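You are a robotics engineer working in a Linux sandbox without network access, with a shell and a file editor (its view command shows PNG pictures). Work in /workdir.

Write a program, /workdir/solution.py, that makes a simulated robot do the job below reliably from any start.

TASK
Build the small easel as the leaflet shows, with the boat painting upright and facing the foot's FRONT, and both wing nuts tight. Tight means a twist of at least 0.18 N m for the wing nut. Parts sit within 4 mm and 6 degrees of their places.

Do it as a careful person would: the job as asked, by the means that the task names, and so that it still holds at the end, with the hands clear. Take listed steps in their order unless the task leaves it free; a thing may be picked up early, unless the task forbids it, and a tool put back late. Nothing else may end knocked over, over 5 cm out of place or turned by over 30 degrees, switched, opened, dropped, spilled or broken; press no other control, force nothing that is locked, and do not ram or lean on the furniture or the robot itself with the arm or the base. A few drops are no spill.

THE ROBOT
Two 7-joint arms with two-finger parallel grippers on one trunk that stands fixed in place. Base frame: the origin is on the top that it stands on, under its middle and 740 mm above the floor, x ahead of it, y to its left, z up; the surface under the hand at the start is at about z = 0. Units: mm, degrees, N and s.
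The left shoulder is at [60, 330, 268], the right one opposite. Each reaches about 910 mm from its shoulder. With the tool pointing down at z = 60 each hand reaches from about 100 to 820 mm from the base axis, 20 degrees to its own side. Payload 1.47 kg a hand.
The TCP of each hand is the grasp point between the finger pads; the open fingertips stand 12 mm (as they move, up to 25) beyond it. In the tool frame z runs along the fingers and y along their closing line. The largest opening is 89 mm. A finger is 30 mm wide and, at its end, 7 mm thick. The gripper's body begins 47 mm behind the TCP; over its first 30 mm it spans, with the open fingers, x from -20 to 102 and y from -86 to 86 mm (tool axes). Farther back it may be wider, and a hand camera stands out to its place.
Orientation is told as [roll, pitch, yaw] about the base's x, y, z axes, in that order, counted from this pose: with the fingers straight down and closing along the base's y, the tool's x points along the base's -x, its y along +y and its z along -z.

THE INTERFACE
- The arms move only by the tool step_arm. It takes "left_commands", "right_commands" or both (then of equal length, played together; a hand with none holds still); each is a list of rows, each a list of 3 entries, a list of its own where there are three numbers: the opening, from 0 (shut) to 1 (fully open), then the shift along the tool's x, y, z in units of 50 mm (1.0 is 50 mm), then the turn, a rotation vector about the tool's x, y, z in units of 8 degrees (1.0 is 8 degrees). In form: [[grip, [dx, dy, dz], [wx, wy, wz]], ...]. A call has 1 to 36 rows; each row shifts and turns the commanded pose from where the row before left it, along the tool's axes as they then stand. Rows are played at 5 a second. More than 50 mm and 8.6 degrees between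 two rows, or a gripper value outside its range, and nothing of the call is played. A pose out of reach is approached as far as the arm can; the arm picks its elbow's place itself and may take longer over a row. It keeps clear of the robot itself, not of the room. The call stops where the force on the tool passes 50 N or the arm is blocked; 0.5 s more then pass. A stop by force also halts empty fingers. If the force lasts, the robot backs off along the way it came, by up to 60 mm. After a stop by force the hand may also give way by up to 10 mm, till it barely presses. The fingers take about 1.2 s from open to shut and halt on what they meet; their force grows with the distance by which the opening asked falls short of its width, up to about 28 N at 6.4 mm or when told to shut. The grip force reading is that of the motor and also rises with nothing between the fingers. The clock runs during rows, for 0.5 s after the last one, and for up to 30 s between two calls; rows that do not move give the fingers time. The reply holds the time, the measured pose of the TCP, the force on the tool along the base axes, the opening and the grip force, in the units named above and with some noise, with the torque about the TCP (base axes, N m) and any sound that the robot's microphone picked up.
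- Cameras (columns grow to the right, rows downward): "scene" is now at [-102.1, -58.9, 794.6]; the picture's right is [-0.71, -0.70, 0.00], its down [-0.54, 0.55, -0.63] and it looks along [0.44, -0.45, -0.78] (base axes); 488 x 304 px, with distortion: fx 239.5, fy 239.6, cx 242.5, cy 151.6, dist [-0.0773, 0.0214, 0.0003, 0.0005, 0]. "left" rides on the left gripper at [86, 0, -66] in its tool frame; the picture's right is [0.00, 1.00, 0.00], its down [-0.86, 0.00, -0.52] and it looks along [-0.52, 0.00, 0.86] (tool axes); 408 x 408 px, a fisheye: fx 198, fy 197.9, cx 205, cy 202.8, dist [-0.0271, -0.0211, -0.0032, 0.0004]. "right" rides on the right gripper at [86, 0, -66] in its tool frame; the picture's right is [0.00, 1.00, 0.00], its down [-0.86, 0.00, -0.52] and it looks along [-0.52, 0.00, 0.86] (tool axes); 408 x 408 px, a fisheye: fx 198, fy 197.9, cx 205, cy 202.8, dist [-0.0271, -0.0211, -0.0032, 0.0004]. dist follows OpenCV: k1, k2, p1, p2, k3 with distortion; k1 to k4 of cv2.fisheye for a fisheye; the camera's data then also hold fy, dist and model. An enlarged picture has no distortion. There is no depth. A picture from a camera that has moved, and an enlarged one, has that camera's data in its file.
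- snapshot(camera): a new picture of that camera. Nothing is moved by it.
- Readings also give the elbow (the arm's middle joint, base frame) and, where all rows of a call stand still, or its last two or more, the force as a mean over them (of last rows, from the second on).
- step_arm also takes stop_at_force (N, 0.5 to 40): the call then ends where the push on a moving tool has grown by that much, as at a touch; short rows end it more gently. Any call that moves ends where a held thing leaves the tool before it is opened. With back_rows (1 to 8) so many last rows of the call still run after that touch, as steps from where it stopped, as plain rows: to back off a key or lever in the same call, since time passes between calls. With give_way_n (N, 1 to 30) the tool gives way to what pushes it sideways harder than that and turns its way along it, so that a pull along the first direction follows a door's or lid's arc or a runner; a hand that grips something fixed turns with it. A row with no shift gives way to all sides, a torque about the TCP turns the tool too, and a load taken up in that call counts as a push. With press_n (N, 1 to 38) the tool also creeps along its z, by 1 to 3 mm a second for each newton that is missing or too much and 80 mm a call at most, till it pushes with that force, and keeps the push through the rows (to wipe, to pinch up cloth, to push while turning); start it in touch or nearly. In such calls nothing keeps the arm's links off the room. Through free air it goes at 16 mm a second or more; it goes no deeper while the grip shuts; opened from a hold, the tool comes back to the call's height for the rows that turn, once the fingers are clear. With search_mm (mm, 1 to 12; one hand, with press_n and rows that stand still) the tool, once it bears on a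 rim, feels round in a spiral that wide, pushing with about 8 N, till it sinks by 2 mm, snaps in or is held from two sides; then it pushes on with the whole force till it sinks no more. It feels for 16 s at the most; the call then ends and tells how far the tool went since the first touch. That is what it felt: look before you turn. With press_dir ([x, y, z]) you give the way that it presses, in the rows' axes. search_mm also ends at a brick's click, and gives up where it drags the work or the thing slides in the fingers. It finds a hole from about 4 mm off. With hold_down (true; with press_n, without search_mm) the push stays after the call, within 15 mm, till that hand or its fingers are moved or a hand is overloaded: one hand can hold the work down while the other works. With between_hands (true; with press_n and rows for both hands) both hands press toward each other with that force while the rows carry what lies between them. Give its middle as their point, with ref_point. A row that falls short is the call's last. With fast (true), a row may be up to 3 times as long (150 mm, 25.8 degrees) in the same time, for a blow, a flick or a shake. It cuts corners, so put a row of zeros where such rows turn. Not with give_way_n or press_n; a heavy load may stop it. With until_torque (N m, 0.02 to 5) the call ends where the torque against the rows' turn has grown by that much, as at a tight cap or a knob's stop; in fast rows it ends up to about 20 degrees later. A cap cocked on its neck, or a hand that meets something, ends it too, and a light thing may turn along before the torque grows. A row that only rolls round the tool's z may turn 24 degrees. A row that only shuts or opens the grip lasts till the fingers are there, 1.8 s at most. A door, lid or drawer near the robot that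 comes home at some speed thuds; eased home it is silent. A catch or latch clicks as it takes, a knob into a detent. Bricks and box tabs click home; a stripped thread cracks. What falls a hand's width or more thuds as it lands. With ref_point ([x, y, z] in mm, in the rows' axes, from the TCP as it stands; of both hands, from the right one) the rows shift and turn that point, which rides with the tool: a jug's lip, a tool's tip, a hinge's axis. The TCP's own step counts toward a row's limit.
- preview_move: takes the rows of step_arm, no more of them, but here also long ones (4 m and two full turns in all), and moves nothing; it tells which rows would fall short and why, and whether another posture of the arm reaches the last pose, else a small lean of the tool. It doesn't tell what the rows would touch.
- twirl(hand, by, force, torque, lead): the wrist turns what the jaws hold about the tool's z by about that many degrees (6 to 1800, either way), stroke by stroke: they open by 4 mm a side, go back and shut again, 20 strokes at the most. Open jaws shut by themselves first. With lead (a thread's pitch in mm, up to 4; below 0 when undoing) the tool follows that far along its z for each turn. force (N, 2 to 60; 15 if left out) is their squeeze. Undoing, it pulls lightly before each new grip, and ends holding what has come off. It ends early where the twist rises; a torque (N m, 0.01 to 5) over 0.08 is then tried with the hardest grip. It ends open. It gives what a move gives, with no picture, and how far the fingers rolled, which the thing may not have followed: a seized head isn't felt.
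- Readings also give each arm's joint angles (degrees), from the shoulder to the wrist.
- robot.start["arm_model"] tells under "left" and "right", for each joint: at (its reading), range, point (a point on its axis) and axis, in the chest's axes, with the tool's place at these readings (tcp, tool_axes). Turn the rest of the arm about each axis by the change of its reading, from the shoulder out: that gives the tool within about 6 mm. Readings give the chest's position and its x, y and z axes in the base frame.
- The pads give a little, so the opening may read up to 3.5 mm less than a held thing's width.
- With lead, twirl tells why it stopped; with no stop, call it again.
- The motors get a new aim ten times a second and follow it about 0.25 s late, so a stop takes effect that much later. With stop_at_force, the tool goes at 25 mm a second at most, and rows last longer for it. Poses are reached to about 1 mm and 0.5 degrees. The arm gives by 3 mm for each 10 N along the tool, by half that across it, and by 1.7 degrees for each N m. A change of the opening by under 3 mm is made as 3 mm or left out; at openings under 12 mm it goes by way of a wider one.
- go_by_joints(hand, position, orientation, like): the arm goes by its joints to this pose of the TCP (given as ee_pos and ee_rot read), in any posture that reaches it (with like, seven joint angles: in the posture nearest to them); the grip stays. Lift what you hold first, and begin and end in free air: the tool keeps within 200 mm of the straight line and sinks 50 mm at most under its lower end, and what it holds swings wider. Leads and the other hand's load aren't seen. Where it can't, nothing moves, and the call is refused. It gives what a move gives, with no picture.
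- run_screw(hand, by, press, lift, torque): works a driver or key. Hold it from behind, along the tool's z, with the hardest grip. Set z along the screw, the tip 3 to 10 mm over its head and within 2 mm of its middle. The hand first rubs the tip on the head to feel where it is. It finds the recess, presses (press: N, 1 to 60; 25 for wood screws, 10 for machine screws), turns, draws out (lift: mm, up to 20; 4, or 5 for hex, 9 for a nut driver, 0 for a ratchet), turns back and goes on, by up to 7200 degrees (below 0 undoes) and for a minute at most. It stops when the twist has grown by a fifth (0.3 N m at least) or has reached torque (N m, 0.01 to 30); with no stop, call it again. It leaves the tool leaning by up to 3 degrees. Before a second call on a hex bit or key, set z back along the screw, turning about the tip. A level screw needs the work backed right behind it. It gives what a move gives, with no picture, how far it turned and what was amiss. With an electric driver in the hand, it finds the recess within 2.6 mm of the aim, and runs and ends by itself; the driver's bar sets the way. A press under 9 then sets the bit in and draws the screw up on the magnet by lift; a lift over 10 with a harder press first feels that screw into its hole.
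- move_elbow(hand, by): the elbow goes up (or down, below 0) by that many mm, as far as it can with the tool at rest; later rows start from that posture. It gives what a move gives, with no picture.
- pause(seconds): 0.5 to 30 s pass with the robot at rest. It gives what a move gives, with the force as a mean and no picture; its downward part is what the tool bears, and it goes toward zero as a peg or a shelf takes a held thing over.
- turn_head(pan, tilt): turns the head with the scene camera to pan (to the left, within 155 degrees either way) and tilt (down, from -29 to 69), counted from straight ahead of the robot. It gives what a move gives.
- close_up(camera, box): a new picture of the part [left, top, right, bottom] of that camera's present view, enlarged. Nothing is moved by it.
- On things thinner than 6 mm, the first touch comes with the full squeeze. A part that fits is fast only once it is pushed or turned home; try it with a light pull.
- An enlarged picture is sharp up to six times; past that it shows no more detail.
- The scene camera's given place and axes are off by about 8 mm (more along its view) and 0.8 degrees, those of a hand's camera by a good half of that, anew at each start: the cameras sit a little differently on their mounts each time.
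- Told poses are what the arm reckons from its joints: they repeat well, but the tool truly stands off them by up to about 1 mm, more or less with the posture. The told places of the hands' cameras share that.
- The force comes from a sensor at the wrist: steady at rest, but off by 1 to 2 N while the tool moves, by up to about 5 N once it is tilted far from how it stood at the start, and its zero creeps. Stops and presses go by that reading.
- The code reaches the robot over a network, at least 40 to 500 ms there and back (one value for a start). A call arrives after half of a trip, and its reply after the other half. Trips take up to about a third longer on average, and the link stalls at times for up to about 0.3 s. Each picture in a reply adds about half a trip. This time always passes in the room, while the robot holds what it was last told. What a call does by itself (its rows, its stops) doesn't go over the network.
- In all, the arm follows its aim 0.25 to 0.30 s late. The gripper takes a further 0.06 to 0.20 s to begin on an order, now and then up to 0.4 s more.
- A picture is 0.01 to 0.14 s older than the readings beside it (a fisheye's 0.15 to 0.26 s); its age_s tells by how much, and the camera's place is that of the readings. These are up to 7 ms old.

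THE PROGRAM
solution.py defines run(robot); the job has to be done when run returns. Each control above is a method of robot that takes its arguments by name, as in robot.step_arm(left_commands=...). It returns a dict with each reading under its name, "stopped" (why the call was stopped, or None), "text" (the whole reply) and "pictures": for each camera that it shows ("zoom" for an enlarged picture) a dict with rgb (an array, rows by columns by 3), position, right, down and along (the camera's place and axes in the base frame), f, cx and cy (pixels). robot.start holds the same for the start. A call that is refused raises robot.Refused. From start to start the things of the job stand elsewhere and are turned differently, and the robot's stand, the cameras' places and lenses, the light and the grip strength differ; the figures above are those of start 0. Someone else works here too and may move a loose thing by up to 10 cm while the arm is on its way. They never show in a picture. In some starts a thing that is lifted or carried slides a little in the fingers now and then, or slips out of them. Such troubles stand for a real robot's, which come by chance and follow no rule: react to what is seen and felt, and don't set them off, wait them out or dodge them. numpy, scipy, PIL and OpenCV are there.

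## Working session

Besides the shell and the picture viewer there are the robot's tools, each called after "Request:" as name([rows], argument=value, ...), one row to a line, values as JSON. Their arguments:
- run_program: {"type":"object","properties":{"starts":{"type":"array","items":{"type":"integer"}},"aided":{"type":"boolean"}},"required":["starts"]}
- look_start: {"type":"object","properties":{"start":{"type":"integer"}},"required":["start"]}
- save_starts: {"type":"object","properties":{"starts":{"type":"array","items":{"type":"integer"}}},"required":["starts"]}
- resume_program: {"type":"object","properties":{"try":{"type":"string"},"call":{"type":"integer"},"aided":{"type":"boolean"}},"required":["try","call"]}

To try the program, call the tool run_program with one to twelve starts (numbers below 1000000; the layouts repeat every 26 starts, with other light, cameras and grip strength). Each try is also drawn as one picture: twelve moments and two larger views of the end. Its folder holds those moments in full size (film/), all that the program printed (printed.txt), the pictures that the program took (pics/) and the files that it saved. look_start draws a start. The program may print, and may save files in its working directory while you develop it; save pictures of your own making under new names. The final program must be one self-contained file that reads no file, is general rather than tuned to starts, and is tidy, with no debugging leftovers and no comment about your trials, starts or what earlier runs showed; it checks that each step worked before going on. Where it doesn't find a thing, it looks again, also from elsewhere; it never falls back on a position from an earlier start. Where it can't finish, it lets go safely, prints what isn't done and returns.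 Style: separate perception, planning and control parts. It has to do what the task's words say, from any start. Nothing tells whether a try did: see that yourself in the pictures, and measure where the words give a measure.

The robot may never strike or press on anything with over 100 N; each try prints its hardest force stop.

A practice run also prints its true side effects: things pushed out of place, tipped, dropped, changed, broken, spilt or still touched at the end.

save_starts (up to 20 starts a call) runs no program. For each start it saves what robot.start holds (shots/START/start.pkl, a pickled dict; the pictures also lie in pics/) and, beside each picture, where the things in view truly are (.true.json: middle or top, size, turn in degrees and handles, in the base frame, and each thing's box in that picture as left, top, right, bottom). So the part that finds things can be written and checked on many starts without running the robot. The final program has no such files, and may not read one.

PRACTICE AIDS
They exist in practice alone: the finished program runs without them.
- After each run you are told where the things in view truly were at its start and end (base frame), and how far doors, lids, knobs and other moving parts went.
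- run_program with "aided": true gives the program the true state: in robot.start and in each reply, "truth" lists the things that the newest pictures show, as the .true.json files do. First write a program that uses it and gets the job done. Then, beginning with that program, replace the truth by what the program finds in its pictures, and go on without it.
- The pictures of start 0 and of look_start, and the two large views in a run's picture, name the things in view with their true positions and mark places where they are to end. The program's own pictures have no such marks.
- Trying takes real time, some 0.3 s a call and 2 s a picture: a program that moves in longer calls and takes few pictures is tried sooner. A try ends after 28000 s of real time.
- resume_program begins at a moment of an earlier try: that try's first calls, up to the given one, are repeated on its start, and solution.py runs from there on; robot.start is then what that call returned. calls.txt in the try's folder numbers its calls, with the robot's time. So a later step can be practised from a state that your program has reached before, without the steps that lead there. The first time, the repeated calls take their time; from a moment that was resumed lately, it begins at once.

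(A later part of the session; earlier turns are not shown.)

```bash
cd /workdir/dev; cat src/d_vision.py src/e_search.py
```

```text
# ======================================================================================
# Perception, part 1: pictures, and fitting shapes to their edges
# ======================================================================================

class View:
    """A picture with its camera. `mount` is how the camera truly sits against its told pose."""

    def __init__(self, picture, mount=None, blockers=()):
        self.picture = picture
        self.rgb = picture['rgb']
        self.told = pose(picture['position'], np.c_[picture['right'], picture['down'], picture['along']])
        self.mount = np.eye(4) if mount is None else mount
        self.blockers = list(blockers)
        self.size = np.array(self.rgb.shape[1::-1])
        self.smooth = cv2.GaussianBlur(self.rgb.astype(np.float32), (0, 0), 0.7)

    @property
    def camera(self):
        return self.told @ self.mount

    def pixels(self, local):
        """Where points, given in the camera's frame, lie in the picture."""
        p = self.picture
        x, y, z = np.moveaxis(local, -1, 0)
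        if p.get('model') == 'fisheye':
            r = np.hypot(x, y) + 1e-9
            t = np.minimum(np.arctan2(r, z), 1.3)
            gain = t * np.polyval(np.r_[p['dist'][::-1], 1], t * t) / r
        else:
            gain = 1 / np.maximum(z, 1e-3)
            if 'dist' in p:
                r2 = np.minimum((x * x + y * y) * gain * gain, 2.5)
                gain = gain * (1 + p['dist'][0] * r2 + p['dist'][1] * r2 * r2)
        return np.stack([p['f'] * x * gain + p['cx'], p.get('fy', p['f']) * y * gain + p['cy']], -1)

    def project(self, points):
        return self.pixels(apply(inverse(self.camera), points))

    def within(self, pixels, border=3):
        inside = ((pixels > border) & (pixels < self.size - 1 - border)).all(-1)
        if self.picture.get('model') == 'fisheye':
            inside &= np.linalg.norm(pixels - self.size / 2, axis=-1) < self.size[0] / 2 - 6 - border
        return inside

    def clear(self, points, things=()):
        """Which points are hidden neither by the gripper nor by the (shape, pose) pairs."""
        seen = np.ones(len(points), bool)
        for shape, T in self.blockers + list(things):
            back = inverse(T)
            seen[seen] = ~shape.hides(apply(back, points[seen]), apply(back, self.camera[:3, 3]))
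        return seen

    def sample(self, pixels):
        flat = np.clip(pixels, -9, 9999).astype(np.float32).reshape(len(pixels), -1, 2)
        values = cv2.remap(self.smooth, flat[..., 0], flat[..., 1], cv2.INTER_LINEAR, borderMode=cv2.BORDER_REPLICATE)
        return values.reshape(pixels.shape[:-1] + (3,))


def tones(rgb):
    """Lightness, red against blue, and green against both, on a scale that the exposure does not change."""
    return np.log(rgb + 12) @ np.array([[1 / 3, 1, -0.5], [1 / 3, 0, 1], [1 / 3, -1, -0.5]], np.float32)


def warmth(tone):
    """From 0 to 1, how much a colour is that of wood or brass and not that of the grey table."""
    return np.clip((tone[..., 1] - 0.17) / 0.24, 0, 1)


def white_balance(rgb):
    """The gains that take the colour cast out of a camera's pictures, from one whose lighter half is mostly grey."""
    pixels = rgb.reshape(-1, 3).astype(float)
    light = pixels[pixels.sum(1) >= np.percentile(pixels.sum(1), 60)] + 1
    return 1 / np.median(light / light.mean(1, keepdims=True), 0)


class EdgeScan:
    """The edges of a shape that a view should show, with the picture's contrast across each."""

    STEPS = 2

    def __init__(self, view, shape, T, pivot, reach, others=()):
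        edges = shape.edges
        to_camera = inverse(view.camera) @ T
        eye = inverse(to_camera)[:3, 3]
        sight = unit(eye - edges[:, :3])
        first, second = np.sum(edges[:, 6:9] * sight, 1), np.sum(edges[:, 9:12] * sight, 1)
        kind = edges[:, 12]
        grazing = np.select([kind == Shape.ROUND, kind == Shape.RIDGE], [0, 0.06], 0)
        best, worst = np.maximum(first, second), np.minimum(first, second)
        outline = (best > grazing) & (worst < grazing) & np.isin(kind, (Shape.RIDGE, Shape.ROUND))
        keep = outline | ((worst > grazing) & (kind != Shape.ROUND))
        keep &= np.abs(np.sum(edges[:, 3:6] * sight, 1)) < 0.97
        local = apply(to_camera, edges[:, :3])
        keep &= (local[:, 2] > 5) & view.within(view.pixels(local))
        keep[keep] = ~shape.hides(edges[keep, :3], eye)
        keep[keep] = view.clear(apply(T, edges[keep, :3]), others)
        self.view, self.count = view, int(keep.sum())
        if not self.count:
            return
        edges, local, self.outline = edges[keep], local[keep], outline[keep]
        self.points, self.pixels = edges[:, :3], view.pixels(local)
        slope = np.stack([view.pixels(local + 0.01 * axis) - self.pixels for axis in np.eye(3)], -1) / 0.01
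        along = unit(np.einsum('nij,nj->ni', slope, edges[:, 3:6] @ to_camera[:3, :3].T))
        normals = np.c_[-along[:, 1], along[:, 0]]
        across = np.einsum('ni,nij->nj', normals, slope)
        outward = np.sum(across * ((edges[:, 6:9] + edges[:, 9:12]) @ to_camera[:3, :3].T), 1)
        flip = np.where(outward < 0, -1.0, 1.0)[:, None]
        self.normals, self.scale = normals * flip, np.linalg.norm(across, axis=1)
        across = unit(across * flip) @ (inverse(pivot) @ view.camera)[:3, :3].T
        self.jacobian = np.c_[across, np.radians(np.cross(apply(inverse(pivot) @ T, self.points), across))]
        self._read(along, int(np.clip(np.ceil(reach * np.median(self.scale)), 3, 70)))
        self.warm = edges[:, 13] > 0
        sides = np.where(self.outline[:, None], self.inner, np.minimum(self.inner, self.outer))
        self.contrast *= np.where(self.warm[:, None], 0.15 + 0.85 * sides, 1)

    def _read(self, along, half):
        k = self.STEPS
        offsets = np.arange(-(half + 2) * k, (half + 2) * k + 1) / k
        lines = self.pixels[:, None] + offsets[:, None] * self.normals[:, None]
        colours = sum(self.view.sample(lines + side * along[:, None]) for side in (-1.5, 0, 1.5)) / 3
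        profile = tones(colours)
        self.steepness = np.linalg.norm(colours[:, 3 * k:-k] - colours[:, k:-3 * k], axis=2)
        self.offsets = offsets[2 * k:-2 * k]
        self.inner, self.outer = warmth(profile[:, :-4 * k]), warmth(profile[:, 4 * k:])
        change = profile[:, 3 * k:-k] - profile[:, k:-3 * k]
        self.contrast = np.linalg.norm(change, axis=2) * self.view.within(lines[:, 2 * k:-2 * k], 1)

    def votes(self, twists, blur):
        """How well the picture bears out each small motion of the shape."""
        merit = np.clip((self.contrast - 0.02) / 0.16, 0, 1)
        merit += 0.7 * (self.outline & self.warm)[:, None] * np.clip(self.inner - self.outer, 0, 1)
        width = max(blur * np.median(self.scale) * self.STEPS, 1)
        merit = cv2.dilate(merit.astype(np.float32), np.ones((1, int(width) | 1), np.uint8))
        merit = cv2.GaussianBlur(merit, (int(4 * width) | 1, 1), 0.7 * width)
        merit[:, [0, -1]] = 0
        moved = (twists @ (self.jacobian * self.scale[:, None] * self.STEPS).T).round().astype(int)
        columns = np.clip(moved + merit.shape[1] // 2, 0, merit.shape[1] - 1)
        return merit[np.arange(self.count), columns].sum(1)

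    def nearest(self, spread):
        """For each point the likeliest edge: how many mm off it lies, and how far to trust it."""
        c = self.contrast
        peak = np.zeros_like(c, bool)
        peak[:, 1:-1] = (c[:, 1:-1] >= c[:, :-2]) & (c[:, 1:-1] > c[:, 2:])
        width = np.maximum(spread * self.scale, 1.2)[:, None]
        merit = peak * np.clip(c - 0.02, 0, 0.25) * np.exp(-0.5 * (self.offsets / width) ** 2)
        rows, best = np.arange(self.count), np.clip(merit.argmax(1), 2, c.shape[1] - 3)
        trust = np.clip((c[rows, best] - 0.025) / 0.07, 0, 1) * (merit.max(1) > 1e-4)
        best += np.argmax([self.steepness[rows, best + d] for d in (-1, 0, 1)], 0) - 1
        before, at, after = (self.steepness[rows, best + d] for d in (-1, 0, 1))
        fine = np.clip(0.5 * (before - after) / np.minimum(before - 2 * at + after, -1e-9), -1, 1)
        return (self.offsets[best] + fine / self.STEPS) / self.scale, trust


@dataclass
class Fit:
    """A fitted pose; `support` is the share of the outline in view that the pictures bear out, `merit` how sharply."""

    pose: np.ndarray
    support: float = 0.0
    merit: float = 0.0
    points: int = 0
    information: np.ndarray = None


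def fit_shape(shape, guess, views, spread, pivot=None, others=()):
    """Fit a shape's pose to the views.

    `spread` tells how far off the guess may be: three shifts and three turns in the axes of
    `pivot`, which is by default the shape's middle with the base's axes.
    """
    pivot = pose(apply(guess, shape.middle)) if pivot is None else pivot
    spread = np.asarray(spread, float)
    levers = np.linalg.norm(np.cross(apply(inverse(pivot) @ guess, shape.corners)[:, None], np.eye(3)), axis=2).max(0)
    sway = np.hypot(spread[:3].max(), 0.7 * np.max(np.radians(spread[3:]) * levers))
    twist = np.zeros(6)
    chance = np.random.default_rng(0)

    def scans(reach):
        moved = pivot @ twist_pose(twist)
        found = [EdgeScan(view, shape, moved @ inverse(pivot) @ guess, pose(moved[:3, 3], pivot[:3, :3]), reach, others)
                 for view in views]
        return [scan for scan in found if scan.count]

    share = 1.0
    while sway * share > 0.5:
        trials = chance.normal(size=(700, 6)) * spread * share
        trials[0] = 0
        found = scans(3 * sway * share)
        if not found:
            return Fit(guess)
        votes = sum(scan.votes(trials, 0.22 * sway * share) for scan in found) / sum(scan.count for scan in found)
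        twist += trials[np.argmax(votes - 0.003 * np.sum(((twist + trials) / spread) ** 2, 1))]
        share *= 0.45
    for width in (1.2, 0.8, 0.6, 0.45, 0.45):
        found = scans(2.5 * width)
        if not found:
            return Fit(guess)
        misses, trust = np.concatenate([scan.nearest(width) for scan in found], 1)
        scale, outline, jacobian = (np.concatenate([getattr(scan, name) for scan in found])
                                    for name in ('scale', 'outline', 'jacobian'))
        noise = np.hypot(0.5, 0.9 / scale)
        weight = trust / (1 + (misses / np.maximum(width, 0.8 / scale)) ** 2) ** 2 / noise ** 2
        weight *= min(1, 100 / len(scale))
        # Blur makes a whole outline look wider or narrower, which must not be taken for distance.
        swell = 0.4 * outline / scale
        shared = weight * swell / np.sqrt(1 + weight @ swell ** 2)
        weighted = jacobian.T * weight - np.outer(jacobian.T @ shared, shared)
        information = weighted @ jacobian
        twist += np.linalg.solve(information + np.diag(spread ** -2), weighted @ misses - twist / spread ** 2)
    agrees = (np.abs(misses) < np.maximum(0.7, 1.2 / scale)) & (trust > 0.2)
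    return Fit(pivot @ twist_pose(twist) @ inverse(pivot) @ guess,
               agrees[outline].sum() / max(outline.sum(), 12), np.mean(trust / (1 + (2 * misses / noise) ** 2)),
               int(agrees.sum()), information)


def calibrate(shape, guess, groups):
    """How the hand's camera sits on its mount, from groups of views of one thing; and the thing's pose."""
    pivot = pose(apply(guess, shape.middle))
    arm_error = np.diag([0.3] * 3 + [0.1] * 3) ** 2
    state = np.zeros(12)

    def unpack(values):
        return twist_pose(values[:6]), pivot @ twist_pose(values[6:]) @ inverse(pivot) @ guess

    def misses(values):
        mount, T = unpack(values)
        parts = [values[:6] / [4, 4, 4, 0.6, 0.6, 0.6], [(T[2, 3] / 0.7)], T[2, :2] / 0.003]
        for view, fit, weight in fits:
            seen = view.camera @ inverse(view.told @ mount) @ T
            parts.append(weight @ pose_twist(inverse(pivot) @ seen @ inverse(fit.pose) @ pivot))
        return np.concatenate(parts)

    for spread in ([7, 7, 5, 0.6, 0.6, 2], [2, 2, 2, 0.5, 0.5, 0.5], [0.9, 0.9, 0.9, 0.3, 0.3, 0.3]):
        mount, T = unpack(state)
        fits = []
        for views in groups:
            for view in views:
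                view.mount = mount
            fit = fit_shape(shape, T, views, spread, pivot)
            if fit.support > 0.55:
                doubt = np.linalg.inv(fit.information + 1e-3 * np.eye(6)) + arm_error
                fits.append((views[0], fit, np.linalg.cholesky(np.linalg.inv(doubt)).T))
        state = least_squares(misses, state, loss='soft_l1').x
    print('calib', len(fits), state.round(2), np.abs(misses(state)[9:]).reshape(-1, 6).max(1).round(1), [round(f.support, 2) for _, f, _ in fits])  # DEV
    return unpack(state) if len(fits) >= 3 else None


# ======================================================================================
# Perception, part 2: finding the things on the table
# ======================================================================================

def disc(radius):
    return cv2.getStructuringElement(cv2.MORPH_ELLIPSE, (2 * radius + 1, 2 * radius + 1))


def footprint(solids, size):
    """The cells of a map that the solids, given in cells, cover as seen from above."""
    covered = np.zeros(size, np.uint8)
    for solid in solids:
        cv2.fillConvexPoly(covered, cv2.convexHull(np.int32(solid[:, 1::-1].round())), 1)
    return covered


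def silhouettes(view, things):
    """The pixels of a view that the things cover."""
    covered = np.zeros(view.size[::-1], np.uint8)
    for corners in (apply(thing.pose, solid) for thing in things for solid in thing.kind.shape.solids):
        pixels = view.project((corners[:, None] + corners).reshape(-1, 3) / 2)
        cv2.fillConvexPoly(covered, cv2.convexHull(np.int32(pixels.round())), 1)
    return cv2.dilate(covered, disc(1))


def light_cue(tone):
    return tone[..., 0]


def ink_cue(tone):
    """How much darker than the paper round it a pixel is."""
    light = light_cue(tone)
    return np.clip((cv2.morphologyEx(light, cv2.MORPH_CLOSE, np.ones((31, 31), np.uint8)) - light - 0.1) / 0.4, 0, 1)


def grey_edge_cue(tone):
    """How much the lightness changes at a pixel that is away from all colour."""
    spread = cv2.morphologyEx(light_cue(tone), cv2.MORPH_GRADIENT, np.ones((3, 3), np.uint8))
    return np.clip((spread - 0.06) / 0.16, 0, 1) * (1 - cv2.dilate(warmth(tone), np.ones((5, 5), np.uint8)))


@dataclass
class Pattern:
    """Points, in levels of equal height, where a cue should be strong (weight above 0) or absent (below 0)."""

    cue: callable
    points: np.ndarray
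    weights: np.ndarray

    @classmethod
    def of(cls, cue, present, absent):
        return cls(cue, np.vstack([present, absent]),
                   np.r_[np.full(len(present), 1 / len(present)), np.full(len(absent), -1 / len(absent))])


@functools.lru_cache(maxsize=None)
def pattern(kind, rest):
    """How a thing that lies in this way shows on the table map: by its outline or, the leaflet, by its drawings."""
    if kind is LEAFLET:
        points = np.array([(x, 0, z) for x in range(-200, 201, 3) for z in LEAFLET_LINES])
        inked = np.array([any(left <= x <= right for left, right in LEAFLET_LINES[z]) for x, _, z in points])
        return Pattern.of(ink_cue, apply(BOARD, points[inked]), apply(BOARD, points[~inked]))
    covered = footprint([apply(kind.resting(170, 170, 0, rest), solid) for solid in kind.shape.solids], (340, 340))
    away = cv2.distanceTransform(1 - covered, cv2.DIST_L2, 3)
    cue, height, near, far = (grey_edge_cue, 24, 12, 26) if kind is CUP else (warmth, 12, 4, 11)
    present, absent = (np.c_[np.argwhere(cells) - 170, np.full(cells.sum(), height)]
                       for cells in (covered > 0, (away > near) & (away < far)))
    return Pattern.of(cue, present, absent)


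@dataclass(eq=False)
class Guess:
    """Where a thing may lie, and how well the table map bears that out."""

    kind: Kind
    rest: int
    x: float
    y: float
    yaw: float
    score: float
    height: float = 0.0

    def thing(self, turned=0.0):
        if self.kind is LEAFLET:
            return Thing(LEAFLET, shift(self.x, self.y) @ turn(Z, self.yaw), ROUGH)
        resting = self.kind.resting(self.x, self.y, self.yaw + turned, self.rest)
        return Thing(self.kind, shift(z=self.height) @ resting, ROUGH)

    def boxes(self):
        return self.kind.shape.boxes.at(self.thing().pose)

    def overlaps(self, boxes):
        return self.boxes.gaps(boxes).min() < -6


class TableMap:
    """What several views show of a part of the table, laid out as if seen from straight above."""

    CELL = 3.0

    def __init__(self, views, area, screens=(), known=()):
        self.views, self.screens = views, screens
        xs, ys = (np.arange(*span, self.CELL) for span in area[:2])
        self.grid = np.stack(np.meshgrid(xs, ys, 0.0, indexing='ij'), -1)[:, :, 0]
        self.cues, self.layers = {}, {}
        self.unexplained = [np.float32(1 - silhouettes(view, known)) for view in views]

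    def layer(self, cue, height):
        """A cue's mean over the views on a level plane, but for what the known things explain.

        Steep views count most, and screened ones not at all.
        """
        if cue not in self.cues:
            self.cues[cue] = [cue(tones(view.smooth)) for view in self.views]
        if (cue, height) not in self.layers:
            points = self.grid + Z * height
            few = points[::4, ::4]
            total, weights = np.zeros((2, *points.shape[:2]))
            for view, picture, unexplained in zip(self.views, self.cues[cue], self.unexplained):
                pixels = view.project(points).astype(np.float32)
                weight = view.clear(few.reshape(-1, 3), self.screens).reshape(few.shape[:2])
                steepness = unit(view.camera[:3, 3] - few)[..., 2]
                weight = cv2.erode(weight.astype(np.float32), np.ones((5, 5))) * steepness ** 4
                weight = cv2.resize(weight, points.shape[1::-1]) * view.within(pixels)
                share = 1 if cue is light_cue else cv2.remap(unexplained, pixels, None, cv2.INTER_LINEAR)
                total += weight * share * cv2.remap(picture, pixels, None, cv2.INTER_LINEAR)
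                weights += weight * (0.15 + 0.85 * share)
            self.layers[cue, height] = (total / (weights + 1e-4)).astype(np.float32)
        return self.layers[cue, height]

    def table(self):
        """The cells within the outline of the largest light patch, the table's top, and those well inside it."""
        light = self.layer(light_cue, 0)
        patches = np.uint8(light > np.percentile(light, 93) - 0.27)
        patches = cv2.morphologyEx(patches, cv2.MORPH_OPEN, np.ones((5, 5), np.uint8))
        _, labels, sizes, _ = cv2.connectedComponentsWithStats(patches)
        top = np.uint8(labels == 1 + sizes[1:, cv2.CC_STAT_AREA].argmax())
        outline = cv2.dilate(cv2.fillConvexPoly(0 * top, cv2.convexHull(cv2.findNonZero(top)), 1), disc(4))
        return outline, cv2.erode(cv2.dilate(top, disc(20)), disc(24)) | cv2.erode(outline, disc(30))

    def matches(self, marks, yaw, lift):
        """How well the pattern, turned by this angle and lifted by so much, fits at each cell."""
        points = apply(turn(Z, yaw), marks.points)
        cells = np.round(points[:, :2] / self.CELL).astype(int)
        half = np.abs(cells).max(0)
        score = 0
        for height in np.unique(marks.points[:, 2]):
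            level = marks.points[:, 2] == height
            kernel = np.zeros(2 * half + 1, np.float32)
            np.add.at(kernel, tuple((cells[level] + half).T), marks.weights[level])
            layer = self.layer(marks.cue, height + lift)
            score = score + cv2.filter2D(layer, -1, kernel, borderType=cv2.BORDER_CONSTANT)
        return score

    def guesses(self, kind, least, turns=None, lifts=(0,)):
        """Where a thing of this kind may lie, the likeliest first."""
        size = np.ptp(kind.shape.corners, axis=0).max()
        outline, inland = self.table
        plausible = outline if size > 150 else outline * (0.4 + 0.6 * inland)
        found = []
        for rest in range(len(kind.rests) if kind is NUT else 1):
            yaws = np.arange(0, 360 / kind.likeness(rest), np.clip(900 / size, 4, 30)) if turns is None else turns
            scores = np.max([[self.matches(pattern(kind, rest), yaw, lift) for yaw in yaws] for lift in lifts], 0)
            best = scores.max(0) * plausible
            for i, j in np.argwhere((best > least) & (best == cv2.dilate(best, disc(5)))):
                found.append(Guess(kind, rest, *self.grid[i, j, :2], yaws[scores[:, i, j].argmax()], best[i, j]))
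        return sorted(found, key=lambda guess: -guess.score)


def measure(thing, views, scene, spread, yaw_spread=None):
    """Fit a thing that stands on something level; `spread` is how far off it may be."""
    size = np.linalg.norm(np.ptp(thing.kind.shape.corners, axis=0))
    shapes = [thing.kind.shape] + [LOADED_HOLDER] * (thing.kind is HOLDER and not scene.of_kind(PAINTING))
    rise = 0.6 * spread if thing.doubt >= ROUGH else 0.5
    spreads = [spread, spread, rise, 0.15, 0.15, yaw_spread or 100 * spread / size]
    fits = [fit_shape(shape, thing.pose, views, spreads, pose(thing.middle), scene.around(thing)) for shape in shapes]
    return max(fits, key=lambda fit: fit.support)


def locate(thing, views, scene, spread):
    """Measure a thing. A long loose part's sides would also fit if it had been pushed along, so that is tried too."""
    fit = measure(thing, views, scene, spread)
    if not (thing.kind is PAINTING or thing.kind.ends and thing.place is None and fit.support < 0.96):
        return fit
    axes = np.roll(fit.pose[:3, :3], -np.ptp(thing.kind.shape.corners, axis=0).argmax(), 1)
    pivot, others = pose(apply(fit.pose, thing.kind.shape.middle), axes), scene.around(thing)
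    pushed = [fit_shape(thing.kind.shape, pose(axes[:, 0] * way) @ fit.pose, views,
                        [14, 1.5, 1.5, 0.5, 1, 1], pivot, others)
              for way in (0, -30, 30, -60, 60)]
    best = max(pushed, key=lambda fit: fit.support)
    better = best.support > fit.support + 0.04 and best.points > 0.7 * fit.points
    return best if better and apart(best.pose, fit.pose)[0] > 3 else fit


def picture_faces_front(T, views, scene):
    """Whether the painting's blue side is the one that this pose takes for its front; None if neither is in sight."""
    blues = []
    for side in (-1, 1):
        points = apply(T, list(itertools.product(range(-60, 61, 15), [side * 8.5], range(30, 101, 10))))
        blue = [0.0]
        for view in views:
            pixels = view.project(points)
            seen = view.within(pixels) & (unit(view.camera[:3, 3] - points) @ T[:3, 1] * side > 0.2)
            seen[seen] = view.clear(points[seen], [pair for pair in scene.around() if pair[0] is not PAINTING.shape])
            if seen.sum() > 20:
                blue.append(np.mean(tones(view.sample(pixels[seen]))[:, 1] < -0.25))
        blues.append(max(blue))
    return bool(blues[0] > blues[1]) if abs(blues[0] - blues[1]) > 0.3 else None


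def seen_in_place(part, views, scene, least):
    """The pose in which the views show a part in its place on the easel, or None if they do not."""
    kind, seat = part.kind, scene.foot.pose @ part.place
    guesses, spread, slack = [seat], [1.5, 1.5, 1.5, 0.7, 0.7, 1], 0
    if kind is PAINTING:
        guesses = [seat @ shift(x=x) for x in (0, -8, 8, -16, 16)]
    if kind is NUT:
        guesses = [shift(z=-THREAD / 2) @ seat @ turn(Z, yaw) for yaw in range(0, 180, 30)]
        spread, slack = [1.5, 1.5, 2.5, 0.3, 0.3, 15], THREAD / 2
    fits = [fit_shape(kind.shape, guess, views, spread, others=scene.around(part)) for guess in guesses]
    fit = max(fits, key=lambda fit: fit.support * fit.merit * fit.points)
    off = np.abs(apply(fit.pose, kind.shape.middle) - apply(guesses[0], kind.shape.middle)) - slack * Z
    backward = kind is PAINTING and picture_faces_front(fit.pose, views, scene) is False
    print('final', kind.name, len(views), round(fit.support, 2), fit.points, pose_twist(inverse(seat) @ fit.pose).round(1), backward)  # DEV
    return fit.pose if fit.support > least and off.max() < 4 and not backward else None


def leaflet_near(thing, views):
    """The leaflet's pose, measured anew round this one; None if the views do not bear it out."""
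    x, y, yaw = *thing.pose[:2, 3], bearing(thing.pose[:3, 0])
    table = TableMap(views, box(x - 300, x + 300, y - 300, y + 300, 0, 0))
    found = table.guesses(LEAFLET, 0.42, yaw + np.arange(-6, 7))
    return found[0].thing().pose if found else None


def recognise(rivals, views, scene):
    """Of the guesses for one spot, the thing that close views from above bear out best; or None."""
    best, highest = None, 0
    if rivals[0].kind is NUT:
        rivals = [replace(rivals[0], rest=rest) for rest in range(len(NUT.rests))]
    for guess in rivals:
        for turned in range(0, 360, 45 if guess.kind is NUT else 180):
            thing = guess.thing(turned)
            fit = measure(thing, views, scene, 8, 18 if guess.kind is NUT else None)
            merit = fit.merit + 0.5 * guess.score - 0.08 * (guess.rest > 0)
            merit += 0.25 * np.log1p(fit.points) * (guess.kind in WOODEN)
            if fit.support > guess.kind.least_support and merit > highest:
                best, highest = replace(thing, pose=fit.pose), merit
    print('   recognise', [(g.kind.name, g.rest, round(float(g.score), 2)) for g in rivals][:3], '-> none') if best is None else None  # DEV
    return best


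def draped(thing, scene):
    """The pose in which a thing would come to lie if it sank straight down onto the table and the low things there."""
    offsets = apply(thing.pose, thing.kind.shape.edges[::3, :3]) - thing.middle
    columns = (offsets + thing.middle) * [1, 1, 0] + np.arange(1, 60, 2)[:, None, None] * Z
    covered = np.zeros(columns.size // 3, bool)
    for other in scene:
        if other.middle[2] < 60 and np.linalg.norm(other.middle - thing.middle) < 280:
            back = inverse(other.pose)
            covered |= other.kind.shape.hides(apply(back, columns.reshape(-1, 3)), apply(back, thing.middle + 1e5 * Z))
    heights = 2 * covered.reshape(len(columns), -1).sum(0) - offsets[:, 2]
    plane = np.c_[np.ones(len(offsets)), offsets[:, :2]]
    z, a, b = linprog([1, 0, 0], -plane, -heights, bounds=[(0, None), (-1, 1), (-1, 1)]).x
    return shift(*thing.middle[:2], z) @ turn(np.degrees(np.arctan([b, -a, 0]))) @ pose(-thing.middle) @ thing.pose


def fallen_poses(guess, scene):
    """The poses to try for a thing that may have fallen: each rest and turn, on the table and on what lies there."""
    kind = guess.kind
    step, offsets = (45, [0]) if kind in (NUT, CUP) else (180, [0, -15, 15, -30, 30])
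    for rest, offset in itertools.product(range(len(kind.rests)), offsets):
        for turned in range(0, 360 // kind.likeness(rest), step):
            thing = replace(guess, rest=rest).thing(turned)
            thing.pose = pose(apply(turn(Z, guess.yaw), offset * X)) @ thing.pose
            on_others = draped(thing, scene)
            if np.abs(apply(on_others - thing.pose, kind.shape.corners)).max() > 4:
                yield on_others
            if abs(offset) < 20:
                yield thing.pose


def recognise_fallen(rivals, views, scene):
    """The same for a thing that may lie any way up or askew, from views of several sides."""
    others = sum((thing.kind.shape.boxes.at(thing.pose) for thing in scene), Boxes.of([]))
    best, highest = None, 0.35
    for kind, guess in {guess.kind: guess for guess in reversed(rivals)}.items():
        def fitted(T):
            spread = [5, 5, 2, 6, 6, 18] if kind in (NUT, CUP) else [8, 5, 3, 8, 2, 3]
            pivot = pose(apply(T, kind.shape.middle)) @ turn(Z, guess.yaw)
            return fit_shape(kind.shape, T, views, spread, pivot, scene.around())

        def rests_on_something(fit):
            lowest = kind.lowest(kind.level(fit.pose))
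            return -3 < lowest < 3 or (lowest > 0 and kind.shape.boxes.at(fit.pose).gaps(others).min() < 3)

        fits = sorted(map(fitted, fallen_poses(guess, scene)), key=lambda fit: -fit.merit)
        fits = fits[:3] + list(filter(rests_on_something, fits[3:]))[:4]
        for fit in filter(rests_on_something, fits + [fitted(fit.pose) for fit in fits]):
            found = kind.level(fit.pose)
            lowest = kind.lowest(found)
            merit = fit.merit + 0.03 * (abs(found[2, :3] @ kind.rests[0][2, :3] - 1) < 1e-6)
            print('      ', kind.name, 'sup %.2f merit %.3f low %.1f' % (fit.support, fit.merit, lowest), apply(found, kind.shape.middle).round(), found[2, :3].round(2)) if fit.support > 0.6 else None  # DEV
            if fit.support > 0.6 and merit > highest:
                best, highest = Thing(kind, shift(z=-lowest * (lowest < 3)) @ found, 1.5), merit
    return best
```

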